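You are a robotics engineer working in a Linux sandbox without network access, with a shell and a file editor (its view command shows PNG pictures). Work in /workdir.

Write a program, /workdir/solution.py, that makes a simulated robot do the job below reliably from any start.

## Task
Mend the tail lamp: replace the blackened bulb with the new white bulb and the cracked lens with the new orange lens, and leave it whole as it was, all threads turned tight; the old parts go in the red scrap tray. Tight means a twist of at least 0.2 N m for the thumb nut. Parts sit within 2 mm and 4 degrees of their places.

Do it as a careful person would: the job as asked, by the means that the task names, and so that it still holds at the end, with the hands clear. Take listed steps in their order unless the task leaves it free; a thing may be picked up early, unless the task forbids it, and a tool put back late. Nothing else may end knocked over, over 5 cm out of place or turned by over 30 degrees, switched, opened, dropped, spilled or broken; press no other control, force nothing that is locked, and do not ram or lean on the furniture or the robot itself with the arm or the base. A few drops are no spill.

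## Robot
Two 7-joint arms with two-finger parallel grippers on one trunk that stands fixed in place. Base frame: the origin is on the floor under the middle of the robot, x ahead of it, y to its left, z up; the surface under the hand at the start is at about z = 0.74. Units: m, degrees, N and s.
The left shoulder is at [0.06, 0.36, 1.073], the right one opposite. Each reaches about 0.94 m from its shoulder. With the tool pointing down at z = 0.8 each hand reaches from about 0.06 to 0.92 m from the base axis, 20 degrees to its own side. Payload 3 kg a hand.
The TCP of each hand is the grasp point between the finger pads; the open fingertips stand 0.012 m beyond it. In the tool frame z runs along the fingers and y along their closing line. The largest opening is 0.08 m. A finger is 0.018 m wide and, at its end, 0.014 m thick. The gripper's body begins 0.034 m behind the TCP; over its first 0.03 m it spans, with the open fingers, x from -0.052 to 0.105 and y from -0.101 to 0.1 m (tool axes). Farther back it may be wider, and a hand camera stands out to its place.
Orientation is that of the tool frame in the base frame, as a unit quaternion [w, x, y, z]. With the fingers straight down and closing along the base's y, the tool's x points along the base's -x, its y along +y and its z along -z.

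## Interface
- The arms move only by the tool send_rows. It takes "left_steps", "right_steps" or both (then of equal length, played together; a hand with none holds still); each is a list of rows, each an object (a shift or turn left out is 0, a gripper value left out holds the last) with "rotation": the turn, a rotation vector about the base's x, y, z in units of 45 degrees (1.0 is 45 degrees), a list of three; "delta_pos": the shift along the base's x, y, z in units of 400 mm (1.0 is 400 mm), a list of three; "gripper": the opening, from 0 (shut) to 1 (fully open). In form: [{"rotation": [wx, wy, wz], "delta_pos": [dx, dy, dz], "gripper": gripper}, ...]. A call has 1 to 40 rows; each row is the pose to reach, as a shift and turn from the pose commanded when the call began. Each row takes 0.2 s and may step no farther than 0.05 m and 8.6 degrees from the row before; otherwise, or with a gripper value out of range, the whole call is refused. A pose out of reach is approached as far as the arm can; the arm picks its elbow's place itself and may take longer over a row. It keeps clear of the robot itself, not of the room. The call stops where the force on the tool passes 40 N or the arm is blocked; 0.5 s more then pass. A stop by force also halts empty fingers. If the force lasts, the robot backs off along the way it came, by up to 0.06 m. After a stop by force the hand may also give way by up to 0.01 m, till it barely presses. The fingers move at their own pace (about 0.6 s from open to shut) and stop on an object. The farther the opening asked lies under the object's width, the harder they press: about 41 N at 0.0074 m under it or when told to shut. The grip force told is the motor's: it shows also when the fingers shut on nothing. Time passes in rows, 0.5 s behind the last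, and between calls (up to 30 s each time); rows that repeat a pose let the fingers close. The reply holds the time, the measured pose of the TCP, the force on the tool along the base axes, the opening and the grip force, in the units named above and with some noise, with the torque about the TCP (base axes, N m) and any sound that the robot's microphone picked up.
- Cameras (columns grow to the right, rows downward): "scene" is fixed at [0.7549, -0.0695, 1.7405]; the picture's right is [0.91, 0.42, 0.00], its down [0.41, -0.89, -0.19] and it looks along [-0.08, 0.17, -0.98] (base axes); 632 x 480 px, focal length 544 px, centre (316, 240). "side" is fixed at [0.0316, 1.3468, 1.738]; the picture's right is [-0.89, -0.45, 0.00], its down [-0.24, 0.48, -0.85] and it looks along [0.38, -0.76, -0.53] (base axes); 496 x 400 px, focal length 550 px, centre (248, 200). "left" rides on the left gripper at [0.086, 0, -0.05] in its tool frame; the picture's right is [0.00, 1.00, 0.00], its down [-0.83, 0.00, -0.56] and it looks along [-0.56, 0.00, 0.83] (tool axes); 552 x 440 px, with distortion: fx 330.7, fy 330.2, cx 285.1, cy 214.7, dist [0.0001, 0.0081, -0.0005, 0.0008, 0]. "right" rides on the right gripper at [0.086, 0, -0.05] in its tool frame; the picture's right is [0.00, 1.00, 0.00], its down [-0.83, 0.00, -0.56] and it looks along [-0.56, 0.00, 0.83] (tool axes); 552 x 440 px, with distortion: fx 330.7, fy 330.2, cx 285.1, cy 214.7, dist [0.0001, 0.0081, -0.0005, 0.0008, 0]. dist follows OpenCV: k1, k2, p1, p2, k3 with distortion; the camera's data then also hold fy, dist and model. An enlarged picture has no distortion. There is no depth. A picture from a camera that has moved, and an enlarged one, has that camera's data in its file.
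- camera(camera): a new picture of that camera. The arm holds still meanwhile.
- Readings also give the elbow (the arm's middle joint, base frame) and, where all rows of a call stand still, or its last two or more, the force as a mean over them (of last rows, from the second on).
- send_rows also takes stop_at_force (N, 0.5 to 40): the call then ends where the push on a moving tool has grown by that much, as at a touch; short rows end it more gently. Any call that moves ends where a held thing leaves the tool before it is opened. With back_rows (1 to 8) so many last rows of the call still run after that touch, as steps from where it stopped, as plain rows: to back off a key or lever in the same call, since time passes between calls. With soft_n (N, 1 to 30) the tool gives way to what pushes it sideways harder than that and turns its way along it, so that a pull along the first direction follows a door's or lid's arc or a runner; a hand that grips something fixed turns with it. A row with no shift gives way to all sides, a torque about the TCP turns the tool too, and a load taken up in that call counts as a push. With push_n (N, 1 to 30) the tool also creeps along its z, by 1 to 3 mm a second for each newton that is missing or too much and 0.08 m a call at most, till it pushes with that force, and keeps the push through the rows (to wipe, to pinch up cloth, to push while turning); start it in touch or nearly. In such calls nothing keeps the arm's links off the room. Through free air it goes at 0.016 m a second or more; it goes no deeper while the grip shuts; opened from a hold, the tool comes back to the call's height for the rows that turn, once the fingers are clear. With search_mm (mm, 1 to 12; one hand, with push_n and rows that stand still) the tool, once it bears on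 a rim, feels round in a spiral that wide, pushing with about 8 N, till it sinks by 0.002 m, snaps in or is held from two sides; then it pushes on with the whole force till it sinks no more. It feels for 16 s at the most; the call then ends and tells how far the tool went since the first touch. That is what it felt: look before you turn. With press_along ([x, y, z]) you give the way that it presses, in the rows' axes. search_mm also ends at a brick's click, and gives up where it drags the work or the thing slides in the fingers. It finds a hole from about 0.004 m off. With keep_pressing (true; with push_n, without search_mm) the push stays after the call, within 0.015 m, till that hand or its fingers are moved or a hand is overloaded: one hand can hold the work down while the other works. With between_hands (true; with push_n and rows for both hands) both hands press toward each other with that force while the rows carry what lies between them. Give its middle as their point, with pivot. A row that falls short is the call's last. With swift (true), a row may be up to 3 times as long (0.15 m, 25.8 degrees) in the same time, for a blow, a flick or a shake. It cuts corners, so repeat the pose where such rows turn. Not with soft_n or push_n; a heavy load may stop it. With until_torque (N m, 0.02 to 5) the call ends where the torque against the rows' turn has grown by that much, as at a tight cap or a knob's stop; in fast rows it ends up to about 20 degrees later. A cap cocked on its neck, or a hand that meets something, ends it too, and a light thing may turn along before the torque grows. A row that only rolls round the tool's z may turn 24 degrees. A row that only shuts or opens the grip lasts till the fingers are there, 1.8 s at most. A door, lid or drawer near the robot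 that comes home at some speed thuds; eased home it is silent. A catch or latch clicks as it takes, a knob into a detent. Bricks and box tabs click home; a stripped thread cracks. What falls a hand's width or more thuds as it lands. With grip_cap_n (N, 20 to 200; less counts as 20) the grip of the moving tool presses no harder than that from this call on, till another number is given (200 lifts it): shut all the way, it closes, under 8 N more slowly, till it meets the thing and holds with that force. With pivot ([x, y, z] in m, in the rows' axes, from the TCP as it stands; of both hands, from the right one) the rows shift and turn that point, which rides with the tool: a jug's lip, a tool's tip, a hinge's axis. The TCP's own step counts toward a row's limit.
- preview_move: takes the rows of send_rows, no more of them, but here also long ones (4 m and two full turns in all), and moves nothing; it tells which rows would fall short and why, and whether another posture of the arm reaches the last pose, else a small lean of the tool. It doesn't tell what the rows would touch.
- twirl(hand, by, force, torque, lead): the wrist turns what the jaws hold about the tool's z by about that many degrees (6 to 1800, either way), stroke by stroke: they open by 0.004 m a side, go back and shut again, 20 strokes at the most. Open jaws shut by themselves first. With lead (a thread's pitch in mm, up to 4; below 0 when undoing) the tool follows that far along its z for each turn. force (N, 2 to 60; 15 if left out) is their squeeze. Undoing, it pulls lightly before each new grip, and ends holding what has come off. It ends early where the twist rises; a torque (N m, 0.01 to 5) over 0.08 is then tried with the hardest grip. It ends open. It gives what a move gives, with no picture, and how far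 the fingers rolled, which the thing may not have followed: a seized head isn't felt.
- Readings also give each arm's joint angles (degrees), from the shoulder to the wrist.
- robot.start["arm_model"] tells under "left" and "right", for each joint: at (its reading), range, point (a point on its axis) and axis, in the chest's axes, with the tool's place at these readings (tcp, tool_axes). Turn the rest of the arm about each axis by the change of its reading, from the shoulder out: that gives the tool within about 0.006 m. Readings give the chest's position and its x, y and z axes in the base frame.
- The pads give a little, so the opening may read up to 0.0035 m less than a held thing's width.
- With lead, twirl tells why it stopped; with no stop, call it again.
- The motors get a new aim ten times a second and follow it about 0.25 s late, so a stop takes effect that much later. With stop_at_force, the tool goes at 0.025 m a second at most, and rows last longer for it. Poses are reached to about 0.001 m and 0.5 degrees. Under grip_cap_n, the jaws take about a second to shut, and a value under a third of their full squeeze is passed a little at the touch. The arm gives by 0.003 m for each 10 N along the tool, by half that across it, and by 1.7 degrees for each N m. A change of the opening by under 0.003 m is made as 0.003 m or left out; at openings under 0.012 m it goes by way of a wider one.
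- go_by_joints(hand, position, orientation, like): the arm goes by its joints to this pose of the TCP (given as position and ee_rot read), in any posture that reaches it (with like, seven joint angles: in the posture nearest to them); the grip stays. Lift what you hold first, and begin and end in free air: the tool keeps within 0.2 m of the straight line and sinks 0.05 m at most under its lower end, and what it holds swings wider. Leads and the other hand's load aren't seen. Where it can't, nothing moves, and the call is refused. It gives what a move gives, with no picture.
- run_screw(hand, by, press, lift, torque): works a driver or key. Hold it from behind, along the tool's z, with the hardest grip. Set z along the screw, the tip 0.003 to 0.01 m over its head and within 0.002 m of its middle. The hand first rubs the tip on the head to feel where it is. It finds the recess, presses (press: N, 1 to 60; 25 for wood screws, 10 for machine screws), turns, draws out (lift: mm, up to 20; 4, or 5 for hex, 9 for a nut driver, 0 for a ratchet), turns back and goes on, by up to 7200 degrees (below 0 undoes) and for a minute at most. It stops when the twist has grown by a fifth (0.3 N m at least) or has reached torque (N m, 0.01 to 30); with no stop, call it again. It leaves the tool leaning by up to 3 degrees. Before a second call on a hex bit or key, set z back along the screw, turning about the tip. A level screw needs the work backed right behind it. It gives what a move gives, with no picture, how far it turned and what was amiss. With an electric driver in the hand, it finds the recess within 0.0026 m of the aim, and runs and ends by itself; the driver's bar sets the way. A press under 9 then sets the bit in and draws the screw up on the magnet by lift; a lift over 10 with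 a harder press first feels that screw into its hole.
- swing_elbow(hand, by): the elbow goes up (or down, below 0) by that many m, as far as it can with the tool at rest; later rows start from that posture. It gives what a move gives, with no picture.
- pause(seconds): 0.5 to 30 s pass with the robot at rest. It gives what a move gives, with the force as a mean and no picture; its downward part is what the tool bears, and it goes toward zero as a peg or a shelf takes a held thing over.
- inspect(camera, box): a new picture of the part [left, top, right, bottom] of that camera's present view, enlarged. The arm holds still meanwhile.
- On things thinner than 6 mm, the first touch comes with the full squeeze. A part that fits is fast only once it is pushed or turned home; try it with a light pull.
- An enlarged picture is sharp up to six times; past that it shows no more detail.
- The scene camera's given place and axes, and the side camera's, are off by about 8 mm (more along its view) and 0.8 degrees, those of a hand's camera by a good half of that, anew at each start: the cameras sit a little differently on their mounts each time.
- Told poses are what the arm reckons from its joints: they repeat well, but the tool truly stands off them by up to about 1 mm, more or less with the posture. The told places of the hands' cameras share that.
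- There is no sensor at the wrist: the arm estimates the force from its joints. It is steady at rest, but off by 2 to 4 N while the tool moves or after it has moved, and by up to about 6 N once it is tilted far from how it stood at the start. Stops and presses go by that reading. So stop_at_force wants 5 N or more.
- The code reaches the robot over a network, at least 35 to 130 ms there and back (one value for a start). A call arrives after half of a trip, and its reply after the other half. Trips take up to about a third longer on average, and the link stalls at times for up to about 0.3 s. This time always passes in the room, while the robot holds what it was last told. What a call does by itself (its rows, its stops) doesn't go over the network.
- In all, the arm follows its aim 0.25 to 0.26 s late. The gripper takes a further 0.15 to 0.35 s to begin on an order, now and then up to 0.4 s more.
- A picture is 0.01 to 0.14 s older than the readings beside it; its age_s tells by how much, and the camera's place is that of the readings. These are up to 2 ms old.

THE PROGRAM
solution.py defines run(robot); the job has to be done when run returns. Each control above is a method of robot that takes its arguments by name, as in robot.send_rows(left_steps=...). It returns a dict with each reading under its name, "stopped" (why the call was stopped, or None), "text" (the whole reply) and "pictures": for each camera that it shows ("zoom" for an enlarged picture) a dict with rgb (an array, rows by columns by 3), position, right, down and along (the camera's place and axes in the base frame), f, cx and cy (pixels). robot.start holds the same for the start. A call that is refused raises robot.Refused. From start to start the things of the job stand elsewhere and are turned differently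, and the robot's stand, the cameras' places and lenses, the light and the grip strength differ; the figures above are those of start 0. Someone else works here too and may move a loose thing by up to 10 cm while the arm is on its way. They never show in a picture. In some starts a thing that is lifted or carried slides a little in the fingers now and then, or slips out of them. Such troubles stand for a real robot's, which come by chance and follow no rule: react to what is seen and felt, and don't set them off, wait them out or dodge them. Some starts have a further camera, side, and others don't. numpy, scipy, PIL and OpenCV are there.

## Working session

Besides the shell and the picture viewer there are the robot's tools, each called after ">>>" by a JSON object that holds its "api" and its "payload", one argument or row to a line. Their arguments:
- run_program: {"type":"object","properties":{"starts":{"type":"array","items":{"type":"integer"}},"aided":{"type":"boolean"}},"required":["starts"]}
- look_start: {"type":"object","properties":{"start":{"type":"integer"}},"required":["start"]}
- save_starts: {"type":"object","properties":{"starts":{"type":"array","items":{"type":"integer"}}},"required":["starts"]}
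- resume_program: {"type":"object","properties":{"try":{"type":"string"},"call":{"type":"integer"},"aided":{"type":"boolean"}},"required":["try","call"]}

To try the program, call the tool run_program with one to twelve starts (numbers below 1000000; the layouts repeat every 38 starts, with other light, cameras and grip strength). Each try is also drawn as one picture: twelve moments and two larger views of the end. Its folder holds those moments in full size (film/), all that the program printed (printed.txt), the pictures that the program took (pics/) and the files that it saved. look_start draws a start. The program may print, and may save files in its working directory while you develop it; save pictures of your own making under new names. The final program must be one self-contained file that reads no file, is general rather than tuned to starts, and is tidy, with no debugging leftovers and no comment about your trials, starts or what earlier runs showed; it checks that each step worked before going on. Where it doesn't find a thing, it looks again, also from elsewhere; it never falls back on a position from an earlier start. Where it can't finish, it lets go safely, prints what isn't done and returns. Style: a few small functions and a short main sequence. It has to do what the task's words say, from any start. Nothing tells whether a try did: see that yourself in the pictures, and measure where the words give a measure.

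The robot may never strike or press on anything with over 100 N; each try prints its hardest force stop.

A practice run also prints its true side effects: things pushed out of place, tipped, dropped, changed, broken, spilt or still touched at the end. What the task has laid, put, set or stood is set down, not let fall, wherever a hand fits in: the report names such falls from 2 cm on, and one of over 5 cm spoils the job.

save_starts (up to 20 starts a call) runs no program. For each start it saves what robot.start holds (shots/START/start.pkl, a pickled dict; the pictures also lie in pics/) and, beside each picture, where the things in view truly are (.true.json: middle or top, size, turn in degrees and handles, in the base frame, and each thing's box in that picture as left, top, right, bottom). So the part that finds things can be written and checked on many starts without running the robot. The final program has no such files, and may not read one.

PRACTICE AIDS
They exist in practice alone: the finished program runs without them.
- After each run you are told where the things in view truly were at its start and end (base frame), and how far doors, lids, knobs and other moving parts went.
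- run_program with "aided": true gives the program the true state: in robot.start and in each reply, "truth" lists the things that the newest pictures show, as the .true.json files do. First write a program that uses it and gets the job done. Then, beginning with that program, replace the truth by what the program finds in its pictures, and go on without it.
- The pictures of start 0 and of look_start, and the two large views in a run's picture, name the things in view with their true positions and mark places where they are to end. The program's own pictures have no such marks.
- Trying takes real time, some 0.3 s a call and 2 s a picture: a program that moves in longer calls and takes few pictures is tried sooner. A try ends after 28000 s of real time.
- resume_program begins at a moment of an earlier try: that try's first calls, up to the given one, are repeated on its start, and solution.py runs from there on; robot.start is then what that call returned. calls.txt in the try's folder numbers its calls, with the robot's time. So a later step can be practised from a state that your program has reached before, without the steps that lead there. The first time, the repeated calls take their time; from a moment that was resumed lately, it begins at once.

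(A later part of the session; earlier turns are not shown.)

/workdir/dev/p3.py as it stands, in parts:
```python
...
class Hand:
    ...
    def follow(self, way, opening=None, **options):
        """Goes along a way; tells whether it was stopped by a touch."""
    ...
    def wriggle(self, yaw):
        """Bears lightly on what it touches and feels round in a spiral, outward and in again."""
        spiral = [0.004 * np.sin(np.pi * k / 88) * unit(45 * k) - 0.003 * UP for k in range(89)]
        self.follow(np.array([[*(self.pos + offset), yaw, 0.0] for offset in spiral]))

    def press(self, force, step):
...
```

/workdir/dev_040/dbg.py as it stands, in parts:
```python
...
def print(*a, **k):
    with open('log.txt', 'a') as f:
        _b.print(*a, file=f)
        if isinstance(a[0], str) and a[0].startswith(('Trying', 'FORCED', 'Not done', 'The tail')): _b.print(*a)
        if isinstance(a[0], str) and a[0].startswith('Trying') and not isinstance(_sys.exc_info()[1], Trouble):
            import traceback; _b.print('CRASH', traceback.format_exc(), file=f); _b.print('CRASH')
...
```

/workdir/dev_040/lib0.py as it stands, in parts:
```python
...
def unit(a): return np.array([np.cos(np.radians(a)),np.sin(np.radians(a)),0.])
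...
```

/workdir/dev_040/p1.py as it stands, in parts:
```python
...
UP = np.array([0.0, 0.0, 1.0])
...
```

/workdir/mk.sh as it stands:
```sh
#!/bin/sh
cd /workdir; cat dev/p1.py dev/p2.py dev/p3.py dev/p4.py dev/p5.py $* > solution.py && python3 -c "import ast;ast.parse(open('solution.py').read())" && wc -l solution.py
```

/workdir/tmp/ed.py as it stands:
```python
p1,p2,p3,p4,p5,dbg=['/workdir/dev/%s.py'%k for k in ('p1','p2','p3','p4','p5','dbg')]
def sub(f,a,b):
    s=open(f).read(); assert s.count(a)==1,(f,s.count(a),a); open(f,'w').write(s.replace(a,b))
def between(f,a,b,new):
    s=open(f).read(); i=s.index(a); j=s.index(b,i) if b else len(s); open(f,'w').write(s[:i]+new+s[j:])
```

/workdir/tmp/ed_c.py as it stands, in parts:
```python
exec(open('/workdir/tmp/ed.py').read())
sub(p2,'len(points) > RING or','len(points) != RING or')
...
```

>>> {"api": "run_program", "payload": {
  "starts": [101,138,175,212,249,286,323,360,397,434,471,508]
}}

```text
start 101: the program ran to its end; ended at 1098 s after 501 calls; force stops 0; side effects: none; picture: runs/042_start101/film.png
truly, at the start (base frame, m): tail lamp body middle [0.641, 0.075, 0.766], turned -99.0 degrees; orange lens middle [0.605, 0.342, 0.76], turned 42.0 degrees; red lens middle [0.641, 0.075, 0.782], turned -99.0 degrees; white lens middle [0.631, 0.014, 0.782], turned -99.0 degrees; chrome bezel middle [0.641, 0.075, 0.773], turned -99.0 degrees; white bulb middle [0.688, 0.26, 0.751], turned 102.0 degrees; thumb nut middle [0.657, 0.18, 0.786], turned -99.0 degrees; thumb nut middle [0.624, -0.029, 0.786], turned -99.0 degrees; cracked lens middle [0.651, 0.137, 0.782], turned -99.0 degrees; red scrap tray inside top [0.72, -0.155, 0.744], turned -90.0 degrees; red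 scrap tray middle [0.72, -0.155, 0.755], turned -90.0 degrees; drilled block middle [0.74, 0.435, 0.749], turned -90.0 degrees
truly, at the end (base frame, m): tail lamp body middle [0.641, 0.077, 0.766], turned -99.0 degrees; orange lens middle [0.651, 0.138, 0.782], turned 114.0 degrees; red lens middle [0.641, 0.077, 0.782], turned -109.0 degrees; white lens middle [0.63, 0.015, 0.782], turned -109.0 degrees; chrome bezel middle [0.64, 0.076, 0.773], turned -100.0 degrees; white bulb middle [0.651, 0.138, 0.768], turned -149.0 degrees; thumb nut middle [0.658, 0.181, 0.786], turned 148.0 degrees; thumb nut middle [0.624, -0.028, 0.786], turned -174.0 degrees; blackened bulb middle [0.726, -0.112, 0.766], turned -75.0 degrees; cracked lens middle [0.718, -0.172, 0.764], turned 1.0 degrees; red scrap tray inside top [0.72, -0.155, 0.744], turned -90.0 degrees; drilled block middle [0.74, 0.435, 0.749], turned -90.0 degrees
Trying to fit the new lens: the new lens slipped out of the fingers
Trying to screw a thumb nut tight: the thumb nut slipped out of the fingers
The tail lamp is mended.

start 138: the program ran to its end; ended at 1055 s after 492 calls; force stops 0; side effects: none; picture: runs/042_start138/film.png
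truly, at the start (base frame, m): tail lamp body middle [0.742, -0.057, 0.766], turned -89.0 degrees; orange lens middle [0.652, 0.222, 0.76], turned 116.0 degrees; red lens middle [0.742, -0.057, 0.782], turned -89.0 degrees; white lens middle [0.744, -0.119, 0.782], turned -89.0 degrees; chrome bezel middle [0.742, -0.057, 0.773], turned -89.0 degrees; white bulb middle [0.738, 0.161, 0.751], turned -11.0 degrees; thumb nut middle [0.74, 0.049, 0.786], turned -89.0 degrees; thumb nut middle [0.745, -0.163, 0.786], turned -89.0 degrees; cracked lens middle [0.741, 0.005, 0.782], turned -89.0 degrees; red scrap tray inside top [0.77, -0.305, 0.744], turned -90.0 degrees; drilled block middle [0.79, 0.285, 0.749], turned -90.0 degrees; red scrap tray middle [0.77, -0.305, 0.755], turned -90.0 degrees
truly, at the end (base frame, m): tail lamp body middle [0.739, -0.056, 0.766], turned -89.0 degrees; orange lens middle [0.738, 0.005, 0.782], turned 124.0 degrees; red lens middle [0.738, -0.057, 0.782], turned -101.0 degrees; white lens middle [0.739, -0.119, 0.782], turned -101.0 degrees; chrome bezel middle [0.739, -0.057, 0.773], turned -90.0 degrees; white bulb middle [0.739, 0.006, 0.768], turned -36.0 degrees; thumb nut middle [0.738, 0.05, 0.786], turned 107.0 degrees; thumb nut middle [0.74, -0.162, 0.786], turned -169.0 degrees; blackened bulb middle [0.777, -0.342, 0.766], turned -76.0 degrees; cracked lens middle [0.768, -0.291, 0.764], turned -1.0 degrees; red scrap tray inside top [0.77, -0.305, 0.744], turned -90.0 degrees
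The tail lamp is mended.

start 175: the program ran to its end; ended at 1153 s after 547 calls; force stops 0; side effects: none; picture: runs/042_start175/film.png
truly, at the start (base frame, m): tail lamp body middle [0.784, 0.132, 0.766], turned -63.0 degrees; orange lens middle [0.639, 0.099, 0.76], turned -70.0 degrees; red lens middle [0.784, 0.132, 0.782], turned -63.0 degrees; white lens middle [0.813, 0.077, 0.782], turned -63.0 degrees; chrome bezel middle [0.784, 0.132, 0.773], turned -63.0 degrees; white bulb middle [0.626, 0.236, 0.751], turned 20.0 degrees; thumb nut middle [0.736, 0.226, 0.786], turned -63.0 degrees; thumb nut middle [0.833, 0.037, 0.786], turned -63.0 degrees; cracked lens middle [0.756, 0.187, 0.782], turned -63.0 degrees; red scrap tray inside top [0.77, -0.105, 0.744], turned -90.0 degrees; red scrap tray middle [0.77, -0.105, 0.755], turned -90.0 degrees; drilled block middle [0.79, 0.485, 0.749], turned -90.0 degrees
truly, at the end (base frame, m): tail lamp body middle [0.783, 0.131, 0.766], turned -62.0 degrees; orange lens middle [0.753, 0.186, 0.782], turned -110.0 degrees; red lens middle [0.782, 0.131, 0.782], turned -74.0 degrees; white lens middle [0.811, 0.076, 0.782], turned -79.0 degrees; chrome bezel middle [0.782, 0.131, 0.773], turned -63.0 degrees; white bulb middle [0.754, 0.186, 0.768], turned -19.0 degrees; thumb nut middle [0.734, 0.225, 0.786], turned -173.0 degrees; thumb nut middle [0.832, 0.037, 0.786], turned -93.0 degrees; blackened bulb middle [0.756, -0.061, 0.766], turned -89.0 degrees; cracked lens middle [0.77, -0.12, 0.764], turned -1.0 degrees; red scrap tray inside top [0.771, -0.105, 0.744], turned -91.0 degrees
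Trying to put the bezel back: the bezel doesn't go down over the studs
Trying to put the bezel back: the hand met something on its way to the bezel
The tail lamp is mended.

start 212: the program ran to its end; ended at 1139 s after 541 calls; force stops 0; side effects: none; picture: runs/042_start212/film.png
truly, at the start (base frame, m): tail lamp body middle [0.703, 0.143, 0.766], turned -114.0 degrees; orange lens middle [0.689, 0.482, 0.76], turned -156.0 degrees; red lens middle [0.703, 0.143, 0.782], turned -114.0 degrees; white lens middle [0.678, 0.086, 0.782], turned -114.0 degrees; chrome bezel middle [0.703, 0.143, 0.773], turned -114.0 degrees; white bulb middle [0.843, 0.285, 0.751], turned -24.0 degrees; thumb nut middle [0.746, 0.24, 0.786], turned -114.0 degrees; thumb nut middle [0.66, 0.046, 0.786], turned -114.0 degrees; cracked lens middle [0.728, 0.2, 0.782], turned -114.0 degrees; red scrap tray inside top [0.77, -0.155, 0.744], turned -90.0 degrees; red scrap tray middle [0.77, -0.155, 0.755], turned -90.0 degrees; drilled block middle [0.79, 0.435, 0.749], turned -90.0 degrees
truly, at the end (base frame, m): tail lamp body middle [0.7, 0.14, 0.766], turned -114.0 degrees; orange lens middle [0.725, 0.197, 0.782], turned -169.0 degrees; red lens middle [0.7, 0.14, 0.782], turned -122.0 degrees; white lens middle [0.675, 0.084, 0.782], turned -122.0 degrees; chrome bezel middle [0.7, 0.14, 0.773], turned -114.0 degrees; white bulb middle [0.725, 0.197, 0.768], turned -161.0 degrees; thumb nut middle [0.743, 0.237, 0.786], turned 105.0 degrees; thumb nut middle [0.658, 0.043, 0.786], turned 166.0 degrees; blackened bulb middle [0.754, -0.111, 0.766], turned -92.0 degrees; cracked lens middle [0.77, -0.17, 0.764], turned -1.0 degrees;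 red scrap tray inside top [0.77, -0.155, 0.744], turned -90.0 degrees
Trying to scrap the cracked lens: the cracked lens slipped out of the fingers
Trying to screw a thumb nut tight: the lamp has been moved
Trying to screw a thumb nut tight: the lamp has been moved
The tail lamp is mended.

start 249: the program ran to its end; ended at 1071 s after 517 calls; force stops 0; side effects: none; picture: runs/042_start249/film.png
truly, at the start (base frame, m): tail lamp body middle [0.751, 0.0, 0.766], turned -136.0 degrees; orange lens middle [0.611, 0.2, 0.76], turned 108.0 degrees; red lens middle [0.751, 0.0, 0.782], turned -136.0 degrees; white lens middle [0.706, -0.043, 0.782], turned -136.0 degrees; chrome bezel middle [0.751, 0.0, 0.773], turned -136.0 degrees; white bulb middle [0.747, 0.149, 0.751], turned -125.0 degrees; thumb nut middle [0.827, 0.074, 0.786], turned -136.0 degrees; thumb nut middle [0.674, -0.073, 0.786], turned -136.0 degrees; cracked lens middle [0.795, 0.043, 0.782], turned -136.0 degrees; red scrap tray inside top [0.72, -0.255, 0.744], turned -90.0 degrees; drilled block middle [0.74, 0.335, 0.749], turned -90.0 degrees; red scrap tray middle [0.72, -0.255, 0.755], turned -90.0 degrees
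truly, at the end (base frame, m): tail lamp body middle [0.749, 0.0, 0.766], turned -136.0 degrees; orange lens middle [0.793, 0.044, 0.782], turned 78.0 degrees; red lens middle [0.749, 0.001, 0.782], turned -148.0 degrees; white lens middle [0.705, -0.043, 0.782], turned -147.0 degrees; chrome bezel middle [0.748, 0.0, 0.773], turned -136.0 degrees; white bulb middle [0.794, 0.044, 0.768], turned -173.0 degrees; thumb nut middle [0.825, 0.074, 0.786], turned 64.0 degrees; thumb nut middle [0.673, -0.074, 0.786], turned -143.0 degrees; blackened bulb middle [0.711, -0.3, 0.766], turned -90.0 degrees; cracked lens middle [0.72, -0.24, 0.764], turned 1.0 degrees; red scrap tray inside top [0.72, -0.255, 0.744], turned -90.0 degrees
The tail lamp is mended.

start 286: the program ran to its end; ended at 977 s after 469 calls; force stops 0; side effects: none; picture: runs/042_start286/film.png
truly, at the start (base frame, m): tail lamp body middle [0.72, 0.082, 0.766], turned -4.0 degrees; orange lens middle [0.782, 0.249, 0.76], turned -168.0 degrees; red lens middle [0.72, 0.082, 0.782], turned -4.0 degrees; white lens middle [0.782, 0.077, 0.782], turned -4.0 degrees; chrome bezel middle [0.72, 0.082, 0.773], turned -4.0 degrees; white bulb middle [0.641, 0.265, 0.751], turned 99.0 degrees; thumb nut middle [0.614, 0.09, 0.786], turned -4.0 degrees; thumb nut middle [0.826, 0.074, 0.786], turned -4.0 degrees; cracked lens middle [0.658, 0.087, 0.782], turned -4.0 degrees; red scrap tray inside top [0.77, -0.155, 0.744], turned -90.0 degrees; red scrap tray middle [0.77, -0.155, 0.755], turned -90.0 degrees
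truly, at the end (base frame, m): tail lamp body middle [0.718, 0.082, 0.766], turned -5.0 degrees; orange lens middle [0.656, 0.087, 0.782], turned -107.0 degrees; red lens middle [0.718, 0.082, 0.782], turned -5.0 degrees; white lens middle [0.78, 0.076, 0.782], turned -5.0 degrees; chrome bezel middle [0.719, 0.081, 0.773], turned -6.0 degrees; white bulb middle [0.656, 0.087, 0.768], turned 1.0 degrees; thumb nut middle [0.613, 0.091, 0.786], turned -101.0 degrees; thumb nut middle [0.824, 0.072, 0.786], turned 164.0 degrees; blackened bulb middle [0.753, -0.111, 0.766], turned -90.0 degrees; cracked lens middle [0.769, -0.171, 0.764], turned 1.0 degrees; red scrap tray inside top [0.77, -0.155, 0.744], turned -90.0 degrees
The tail lamp is mended.

start 323: the program ran to its end; ended at 1028 s after 487 calls; force stops 0; side effects: none; picture: runs/042_start323/film.png
truly, at the start (base frame, m): tail lamp body middle [0.715, 0.007, 0.766], turned -65.0 degrees; orange lens middle [0.549, 0.044, 0.76], turned -142.0 degrees; red lens middle [0.715, 0.007, 0.782], turned -65.0 degrees; white lens middle [0.742, -0.049, 0.782], turned -65.0 degrees; chrome bezel middle [0.715, 0.007, 0.773], turned -65.0 degrees; white bulb middle [0.593, 0.325, 0.751], turned 7.0 degrees; thumb nut middle [0.67, 0.103, 0.786], turned -65.0 degrees; thumb nut middle [0.76, -0.089, 0.786], turned -65.0 degrees; cracked lens middle [0.689, 0.063, 0.782], turned -65.0 degrees; red scrap tray inside top [0.67, -0.255, 0.744], turned -90.0 degrees; drilled block middle [0.69, 0.335, 0.749], turned -90.0 degrees; red scrap tray middle [0.67, -0.255, 0.755], turned -90.0 degrees
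truly, at the end (base frame, m): tail lamp body middle [0.713, 0.009, 0.766], turned -66.0 degrees; orange lens middle [0.688, 0.065, 0.782], turned 170.0 degrees; red lens middle [0.713, 0.009, 0.782], turned -67.0 degrees; white lens middle [0.738, -0.048, 0.782], turned -66.0 degrees; chrome bezel middle [0.712, 0.008, 0.773], turned -66.0 degrees; white bulb middle [0.687, 0.065, 0.768], turned -37.0 degrees; thumb nut middle [0.669, 0.105, 0.786], turned -121.0 degrees; thumb nut middle [0.756, -0.088, 0.786], turned -67.0 degrees; blackened bulb middle [0.686, -0.301, 0.766], turned -73.0 degrees; cracked lens middle [0.67, -0.241, 0.764], turned 0.0 degrees; red scrap tray inside top [0.67, -0.255, 0.744], turned -90.0 degrees; drilled block middle [0.69, 0.335, 0.749], turned -90.0 degrees; red scrap tray middle [0.67, -0.255, 0.755], turned -90.0 degrees
The tail lamp is mended.

start 360: the program ran to its end; ended at 1069 s after 487 calls; force stops 0; side effects: none; picture: runs/042_start360/film.png
truly, at the start (base frame, m): tail lamp body middle [0.706, 0.232, 0.766], turned -152.0 degrees; orange lens middle [0.945, 0.364, 0.76], turned 135.0 degrees; red lens middle [0.706, 0.232, 0.782], turned -152.0 degrees; white lens middle [0.651, 0.204, 0.782], turned -152.0 degrees; chrome bezel middle [0.706, 0.232, 0.773], turned -152.0 degrees; white bulb middle [0.659, 0.5, 0.751], turned -69.0 degrees; thumb nut middle [0.8, 0.281, 0.786], turned -152.0 degrees; thumb nut middle [0.612, 0.183, 0.786], turned -152.0 degrees; cracked lens middle [0.761, 0.261, 0.782], turned -152.0 degrees; red scrap tray inside top [0.77, -0.105, 0.744], turned -90.0 degrees; red scrap tray middle [0.77, -0.105, 0.755], turned -90.0 degrees; drilled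 block middle [0.79, 0.485, 0.749], turned -90.0 degrees; tail lamp leaflet middle [0.974, 0.07, 0.873], turned -88.0 degrees
truly, at the end (base frame, m): tail lamp body middle [0.705, 0.232, 0.766], turned -152.0 degrees; orange lens middle [0.76, 0.261, 0.782], turned -167.0 degrees; red lens middle [0.704, 0.232, 0.782], turned -152.0 degrees; white lens middle [0.65, 0.202, 0.782], turned -152.0 degrees; chrome bezel middle [0.705, 0.233, 0.773], turned -152.0 degrees; white bulb middle [0.76, 0.261, 0.768], turned -121.0 degrees; thumb nut middle [0.798, 0.282, 0.786], turned 65.0 degrees; thumb nut middle [0.611, 0.182, 0.786], turned -140.0 degrees; blackened bulb middle [0.754, -0.061, 0.766], turned -87.0 degrees; cracked lens middle [0.77, -0.121, 0.764], turned -2.0 degrees; red scrap tray inside top [0.77, -0.105, 0.744], turned -90.0 degrees
Trying to fit the new lens: something is in the way of the new lens
The tail lamp is mended.

start 397: the program ran to its end; ended at 1015 s after 461 calls; force stops 0; side effects: none; picture: runs/042_start397/film.png
truly, at the start (base frame, m): tail lamp body middle [0.578, 0.017, 0.766], turned -85.0 degrees; orange lens middle [0.834, 0.393, 0.76], turned -29.0 degrees; red lens middle [0.578, 0.017, 0.782], turned -85.0 degrees; white lens middle [0.584, -0.045, 0.782], turned -85.0 degrees; chrome bezel middle [0.578, 0.017, 0.773], turned -85.0 degrees; white bulb middle [0.57, 0.187, 0.751], turned 174.0 degrees; thumb nut middle [0.568, 0.123, 0.786], turned -85.0 degrees; thumb nut middle [0.587, -0.089, 0.786], turned -85.0 degrees; cracked lens middle [0.572, 0.079, 0.782], turned -85.0 degrees; red scrap tray inside top [0.761, 0.129, 0.744], turned -134.0 degrees; drilled block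 middle [0.74, 0.435, 0.749], turned -90.0 degrees; red scrap tray middle [0.761, 0.129, 0.755], turned -134.0 degrees
truly, at the end (base frame, m): tail lamp body middle [0.578, 0.022, 0.766], turned -84.0 degrees; orange lens middle [0.571, 0.083, 0.782], turned -70.0 degrees; red lens middle [0.577, 0.022, 0.782], turned -97.0 degrees; white lens middle [0.583, -0.04, 0.782], turned -98.0 degrees; chrome bezel middle [0.577, 0.022, 0.773], turned -84.0 degrees; white bulb middle [0.572, 0.084, 0.768], turned -30.0 degrees; thumb nut middle [0.567, 0.127, 0.786], turned 155.0 degrees; thumb nut middle [0.588, -0.083, 0.786], turned -156.0 degrees; blackened bulb middle [0.753, 0.085, 0.766], turned 46.0 degrees; cracked lens middle [0.774, 0.132, 0.764], turned -11.0 degrees; red scrap tray inside top [0.762, 0.128, 0.744], turned -134.0 degrees; drilled block middle [0.74, 0.435, 0.749], turned -90.0 degrees
The tail lamp is mended.

start 434: the program ran to its end; ended at 989 s after 465 calls; force stops 0; side effects: none; picture: runs/042_start434/film.png
truly, at the start (base frame, m): tail lamp body middle [0.745, 0.054, 0.766], turned -66.0 degrees; orange lens middle [0.602, 0.271, 0.76], turned 162.0 degrees; red lens middle [0.745, 0.054, 0.782], turned -66.0 degrees; white lens middle [0.77, -0.003, 0.782], turned -66.0 degrees; chrome bezel middle [0.745, 0.054, 0.773], turned -66.0 degrees; white bulb middle [0.535, 0.413, 0.751], turned -82.0 degrees; thumb nut middle [0.702, 0.15, 0.786], turned -66.0 degrees; thumb nut middle [0.788, -0.043, 0.786], turned -66.0 degrees; cracked lens middle [0.72, 0.11, 0.782], turned -66.0 degrees; red scrap tray inside top [0.72, -0.205, 0.744], turned -90.0 degrees; drilled block middle [0.74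, 0.385, 0.749], turned -90.0 degrees; red scrap tray middle [0.72, -0.205, 0.755], turned -90.0 degrees
truly, at the end (base frame, m): tail lamp body middle [0.743, 0.054, 0.766], turned -66.0 degrees; orange lens middle [0.717, 0.111, 0.782], turned 162.0 degrees; red lens middle [0.742, 0.054, 0.782], turned -66.0 degrees; white lens middle [0.768, -0.003, 0.782], turned -66.0 degrees; chrome bezel middle [0.742, 0.053, 0.773], turned -67.0 degrees; white bulb middle [0.718, 0.111, 0.768], turned -150.0 degrees; thumb nut middle [0.7, 0.151, 0.786], turned 172.0 degrees; thumb nut middle [0.785, -0.043, 0.786], turned -109.0 degrees; blackened bulb middle [0.726, -0.161, 0.766], turned -90.0 degrees; cracked lens middle [0.72, -0.22, 0.764], turned 0.0 degrees; red scrap tray inside top [0.72, -0.205, 0.744], turned -90.0 degrees; drilled block middle [0.74, 0.385, 0.749], turned -90.0 degrees
The tail lamp is mended.

start 471: the program ran to its end; ended at 1082 s after 503 calls; force stops 0; side effects: none; picture: runs/042_start471/film.png
truly, at the start (base frame, m): tail lamp body middle [0.713, 0.055, 0.766], turned -26.0 degrees; orange lens middle [0.735, 0.2, 0.76], turned 34.0 degrees; red lens middle [0.713, 0.055, 0.782], turned -26.0 degrees; white lens middle [0.769, 0.027, 0.782], turned -26.0 degrees; chrome bezel middle [0.713, 0.055, 0.773], turned -26.0 degrees; white bulb middle [0.926, 0.31, 0.751], turned 107.0 degrees; thumb nut middle [0.618, 0.101, 0.786], turned -26.0 degrees; thumb nut middle [0.809, 0.008, 0.786], turned -26.0 degrees; cracked lens middle [0.657, 0.082, 0.782], turned -26.0 degrees; red scrap tray inside top [0.77, -0.155, 0.744], turned -90.0 degrees; red scrap tray middle [0.77, -0.155, 0.755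], turned -90.0 degrees; drilled block middle [0.79, 0.435, 0.749], turned -90.0 degrees
truly, at the end (base frame, m): tail lamp body middle [0.712, 0.054, 0.766], turned -26.0 degrees; orange lens middle [0.656, 0.081, 0.782], turned 119.0 degrees; red lens middle [0.712, 0.053, 0.782], turned -39.0 degrees; white lens middle [0.767, 0.026, 0.782], turned -38.0 degrees; chrome bezel middle [0.712, 0.054, 0.773], turned -27.0 degrees; white bulb middle [0.657, 0.082, 0.768], turned 9.0 degrees; thumb nut middle [0.617, 0.101, 0.786], turned -122.0 degrees; thumb nut middle [0.807, 0.007, 0.786], turned -65.0 degrees; blackened bulb middle [0.754, -0.11, 0.766], turned -91.0 degrees; cracked lens middle [0.77, -0.169, 0.764], turned 0.0 degrees; red scrap tray inside top [0.77, -0.155, 0.744], turned -90.0 degrees
The tail lamp is mended.

start 508: the program ran to its end; ended at 1066 s after 503 calls; force stops 0; side effects: none; picture: runs/042_start508/film.png
truly, at the start (base frame, m): tail lamp body middle [0.705, 0.01, 0.766], turned -118.0 degrees; orange lens middle [0.658, 0.223, 0.76], turned -112.0 degrees; red lens middle [0.705, 0.01, 0.782], turned -118.0 degrees; white lens middle [0.676, -0.045, 0.782], turned -118.0 degrees; chrome bezel middle [0.705, 0.01, 0.773], turned -118.0 degrees; white bulb middle [0.538, 0.136, 0.751], turned -131.0 degrees; thumb nut middle [0.756, 0.103, 0.786], turned -118.0 degrees; thumb nut middle [0.655, -0.083, 0.786], turned -118.0 degrees; cracked lens middle [0.735, 0.064, 0.782], turned -118.0 degrees; red scrap tray inside top [0.72, -0.255, 0.744], turned -90.0 degrees; red scrap tray middle [0.72, -0.255, 0.755], turned -90.0 degrees; drilled block middle [0.74, 0.335, 0.749], turned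 -90.0 degrees; tail lamp leaflet middle [1.021, 0.18, 0.873], turned -92.0 degrees
truly, at the end (base frame, m): tail lamp body middle [0.704, 0.008, 0.766], turned -119.0 degrees; orange lens middle [0.734, 0.062, 0.782], turned -107.0 degrees; red lens middle [0.704, 0.008, 0.782], turned -119.0 degrees; white lens middle [0.674, -0.047, 0.782], turned -119.0 degrees; chrome bezel middle [0.703, 0.008, 0.773], turned -119.0 degrees; white bulb middle [0.734, 0.063, 0.768], turned -84.0 degrees; thumb nut middle [0.755, 0.101, 0.786], turned 113.0 degrees; thumb nut middle [0.653, -0.085, 0.786], turned -130.0 degrees; blackened bulb middle [0.727, -0.3, 0.766], turned -88.0 degrees; cracked lens middle [0.72, -0.239, 0.764], turned 1.0 degrees; red scrap tray inside top [0.72, -0.255, 0.744], turned -90.0 degrees
The tail lamp is mended.
```

View /workdir/runs/042_start212/film.png

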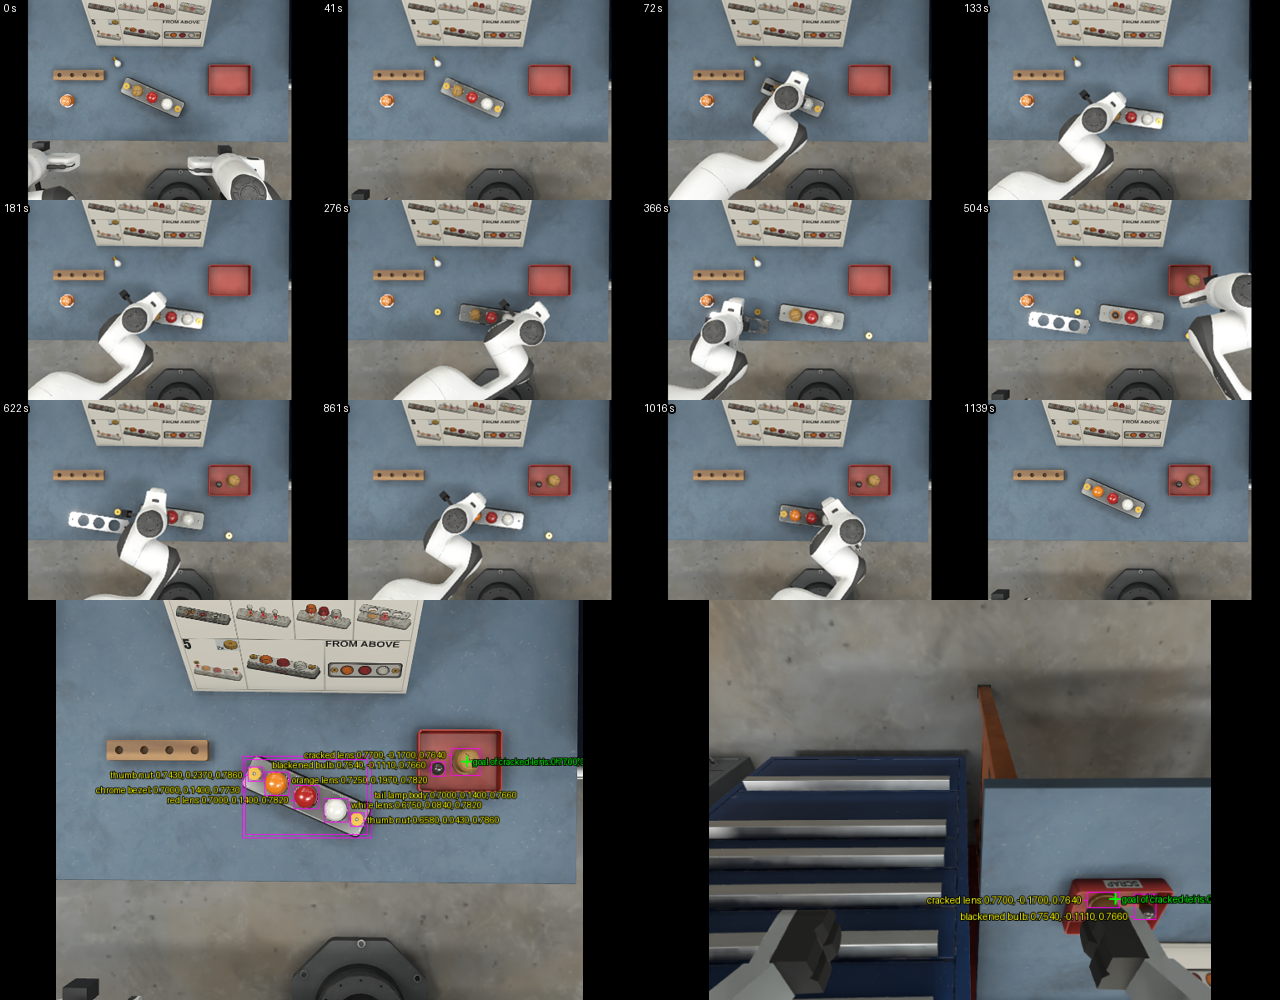

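```bash
cd /workdir && python3 - <<'E'
import glob,re,collections
c=collections.Counter()
for f in sorted(glob.glob('runs/0[34]*_start*/log.txt')):
    seq=''
    for l in open(f):
        if l.startswith('=====') or l.startswith('Trying'):
            if seq: c[re.sub(r'^\.+','~',seq)]+=1
            seq=''
        elif re.search(r' l tighten<',l):
            m=re.search(r'stopped in row (\d+)',l)
            seq+= '.' if not m else ('T' if int(m.group(1))<=8 else 't')
print(c)
E
```

```text
Counter({'~tTT': 13, '~TT': 11, '~ttTT': 4, '~tTTTT': 2, '~tTTT': 2, '~tttTT': 1, '~tTtTT': 1, '~TTTTT': 1, '~t.TT': 1})
```

```bash
cd /workdir && python3 - <<'E'
exec(open('/workdir/tmp/ed.py').read())
sub(p3, '''        """Bears lightly on what it touches and feels round in a spiral, outward and in again."""
        spiral = [0.004 * np.sin(np.pi * k / 88) * unit(45 * k) - 0.003 * UP for k in range(89)]
        self.follow(np.array([[*(self.pos + offset), yaw, 0.0] for offset in spiral]))
''', '''        """Bears lightly on what it touches and feels round in circles, to and fro, outward and in again."""
        circles = [0.004 * np.sin(np.pi * k / 88) * unit(45 * abs(k % 16 - 8)) - 0.003 * UP for k in range(89)]
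        self.follow(np.array([[*(self.pos + offset), yaw, 0.0] for offset in circles]))
''')
E
./mk.sh dev/dbg.py; python3 -c "print([(n,n%38) for n in (1000,1001,1002,1003,1004,1005,1006,1007,1008)]); print([38*30+k for k in (2,5,6,8,9,10,11,12,13)])"
```

```text
1596 solution.py
[(1000, 12), (1001, 13), (1002, 14), (1003, 15), (1004, 16), (1005, 17), (1006, 18), (1007, 19), (1008, 20)]
[1142, 1145, 1146, 1148, 1149, 1150, 1151, 1152, 1153]
```

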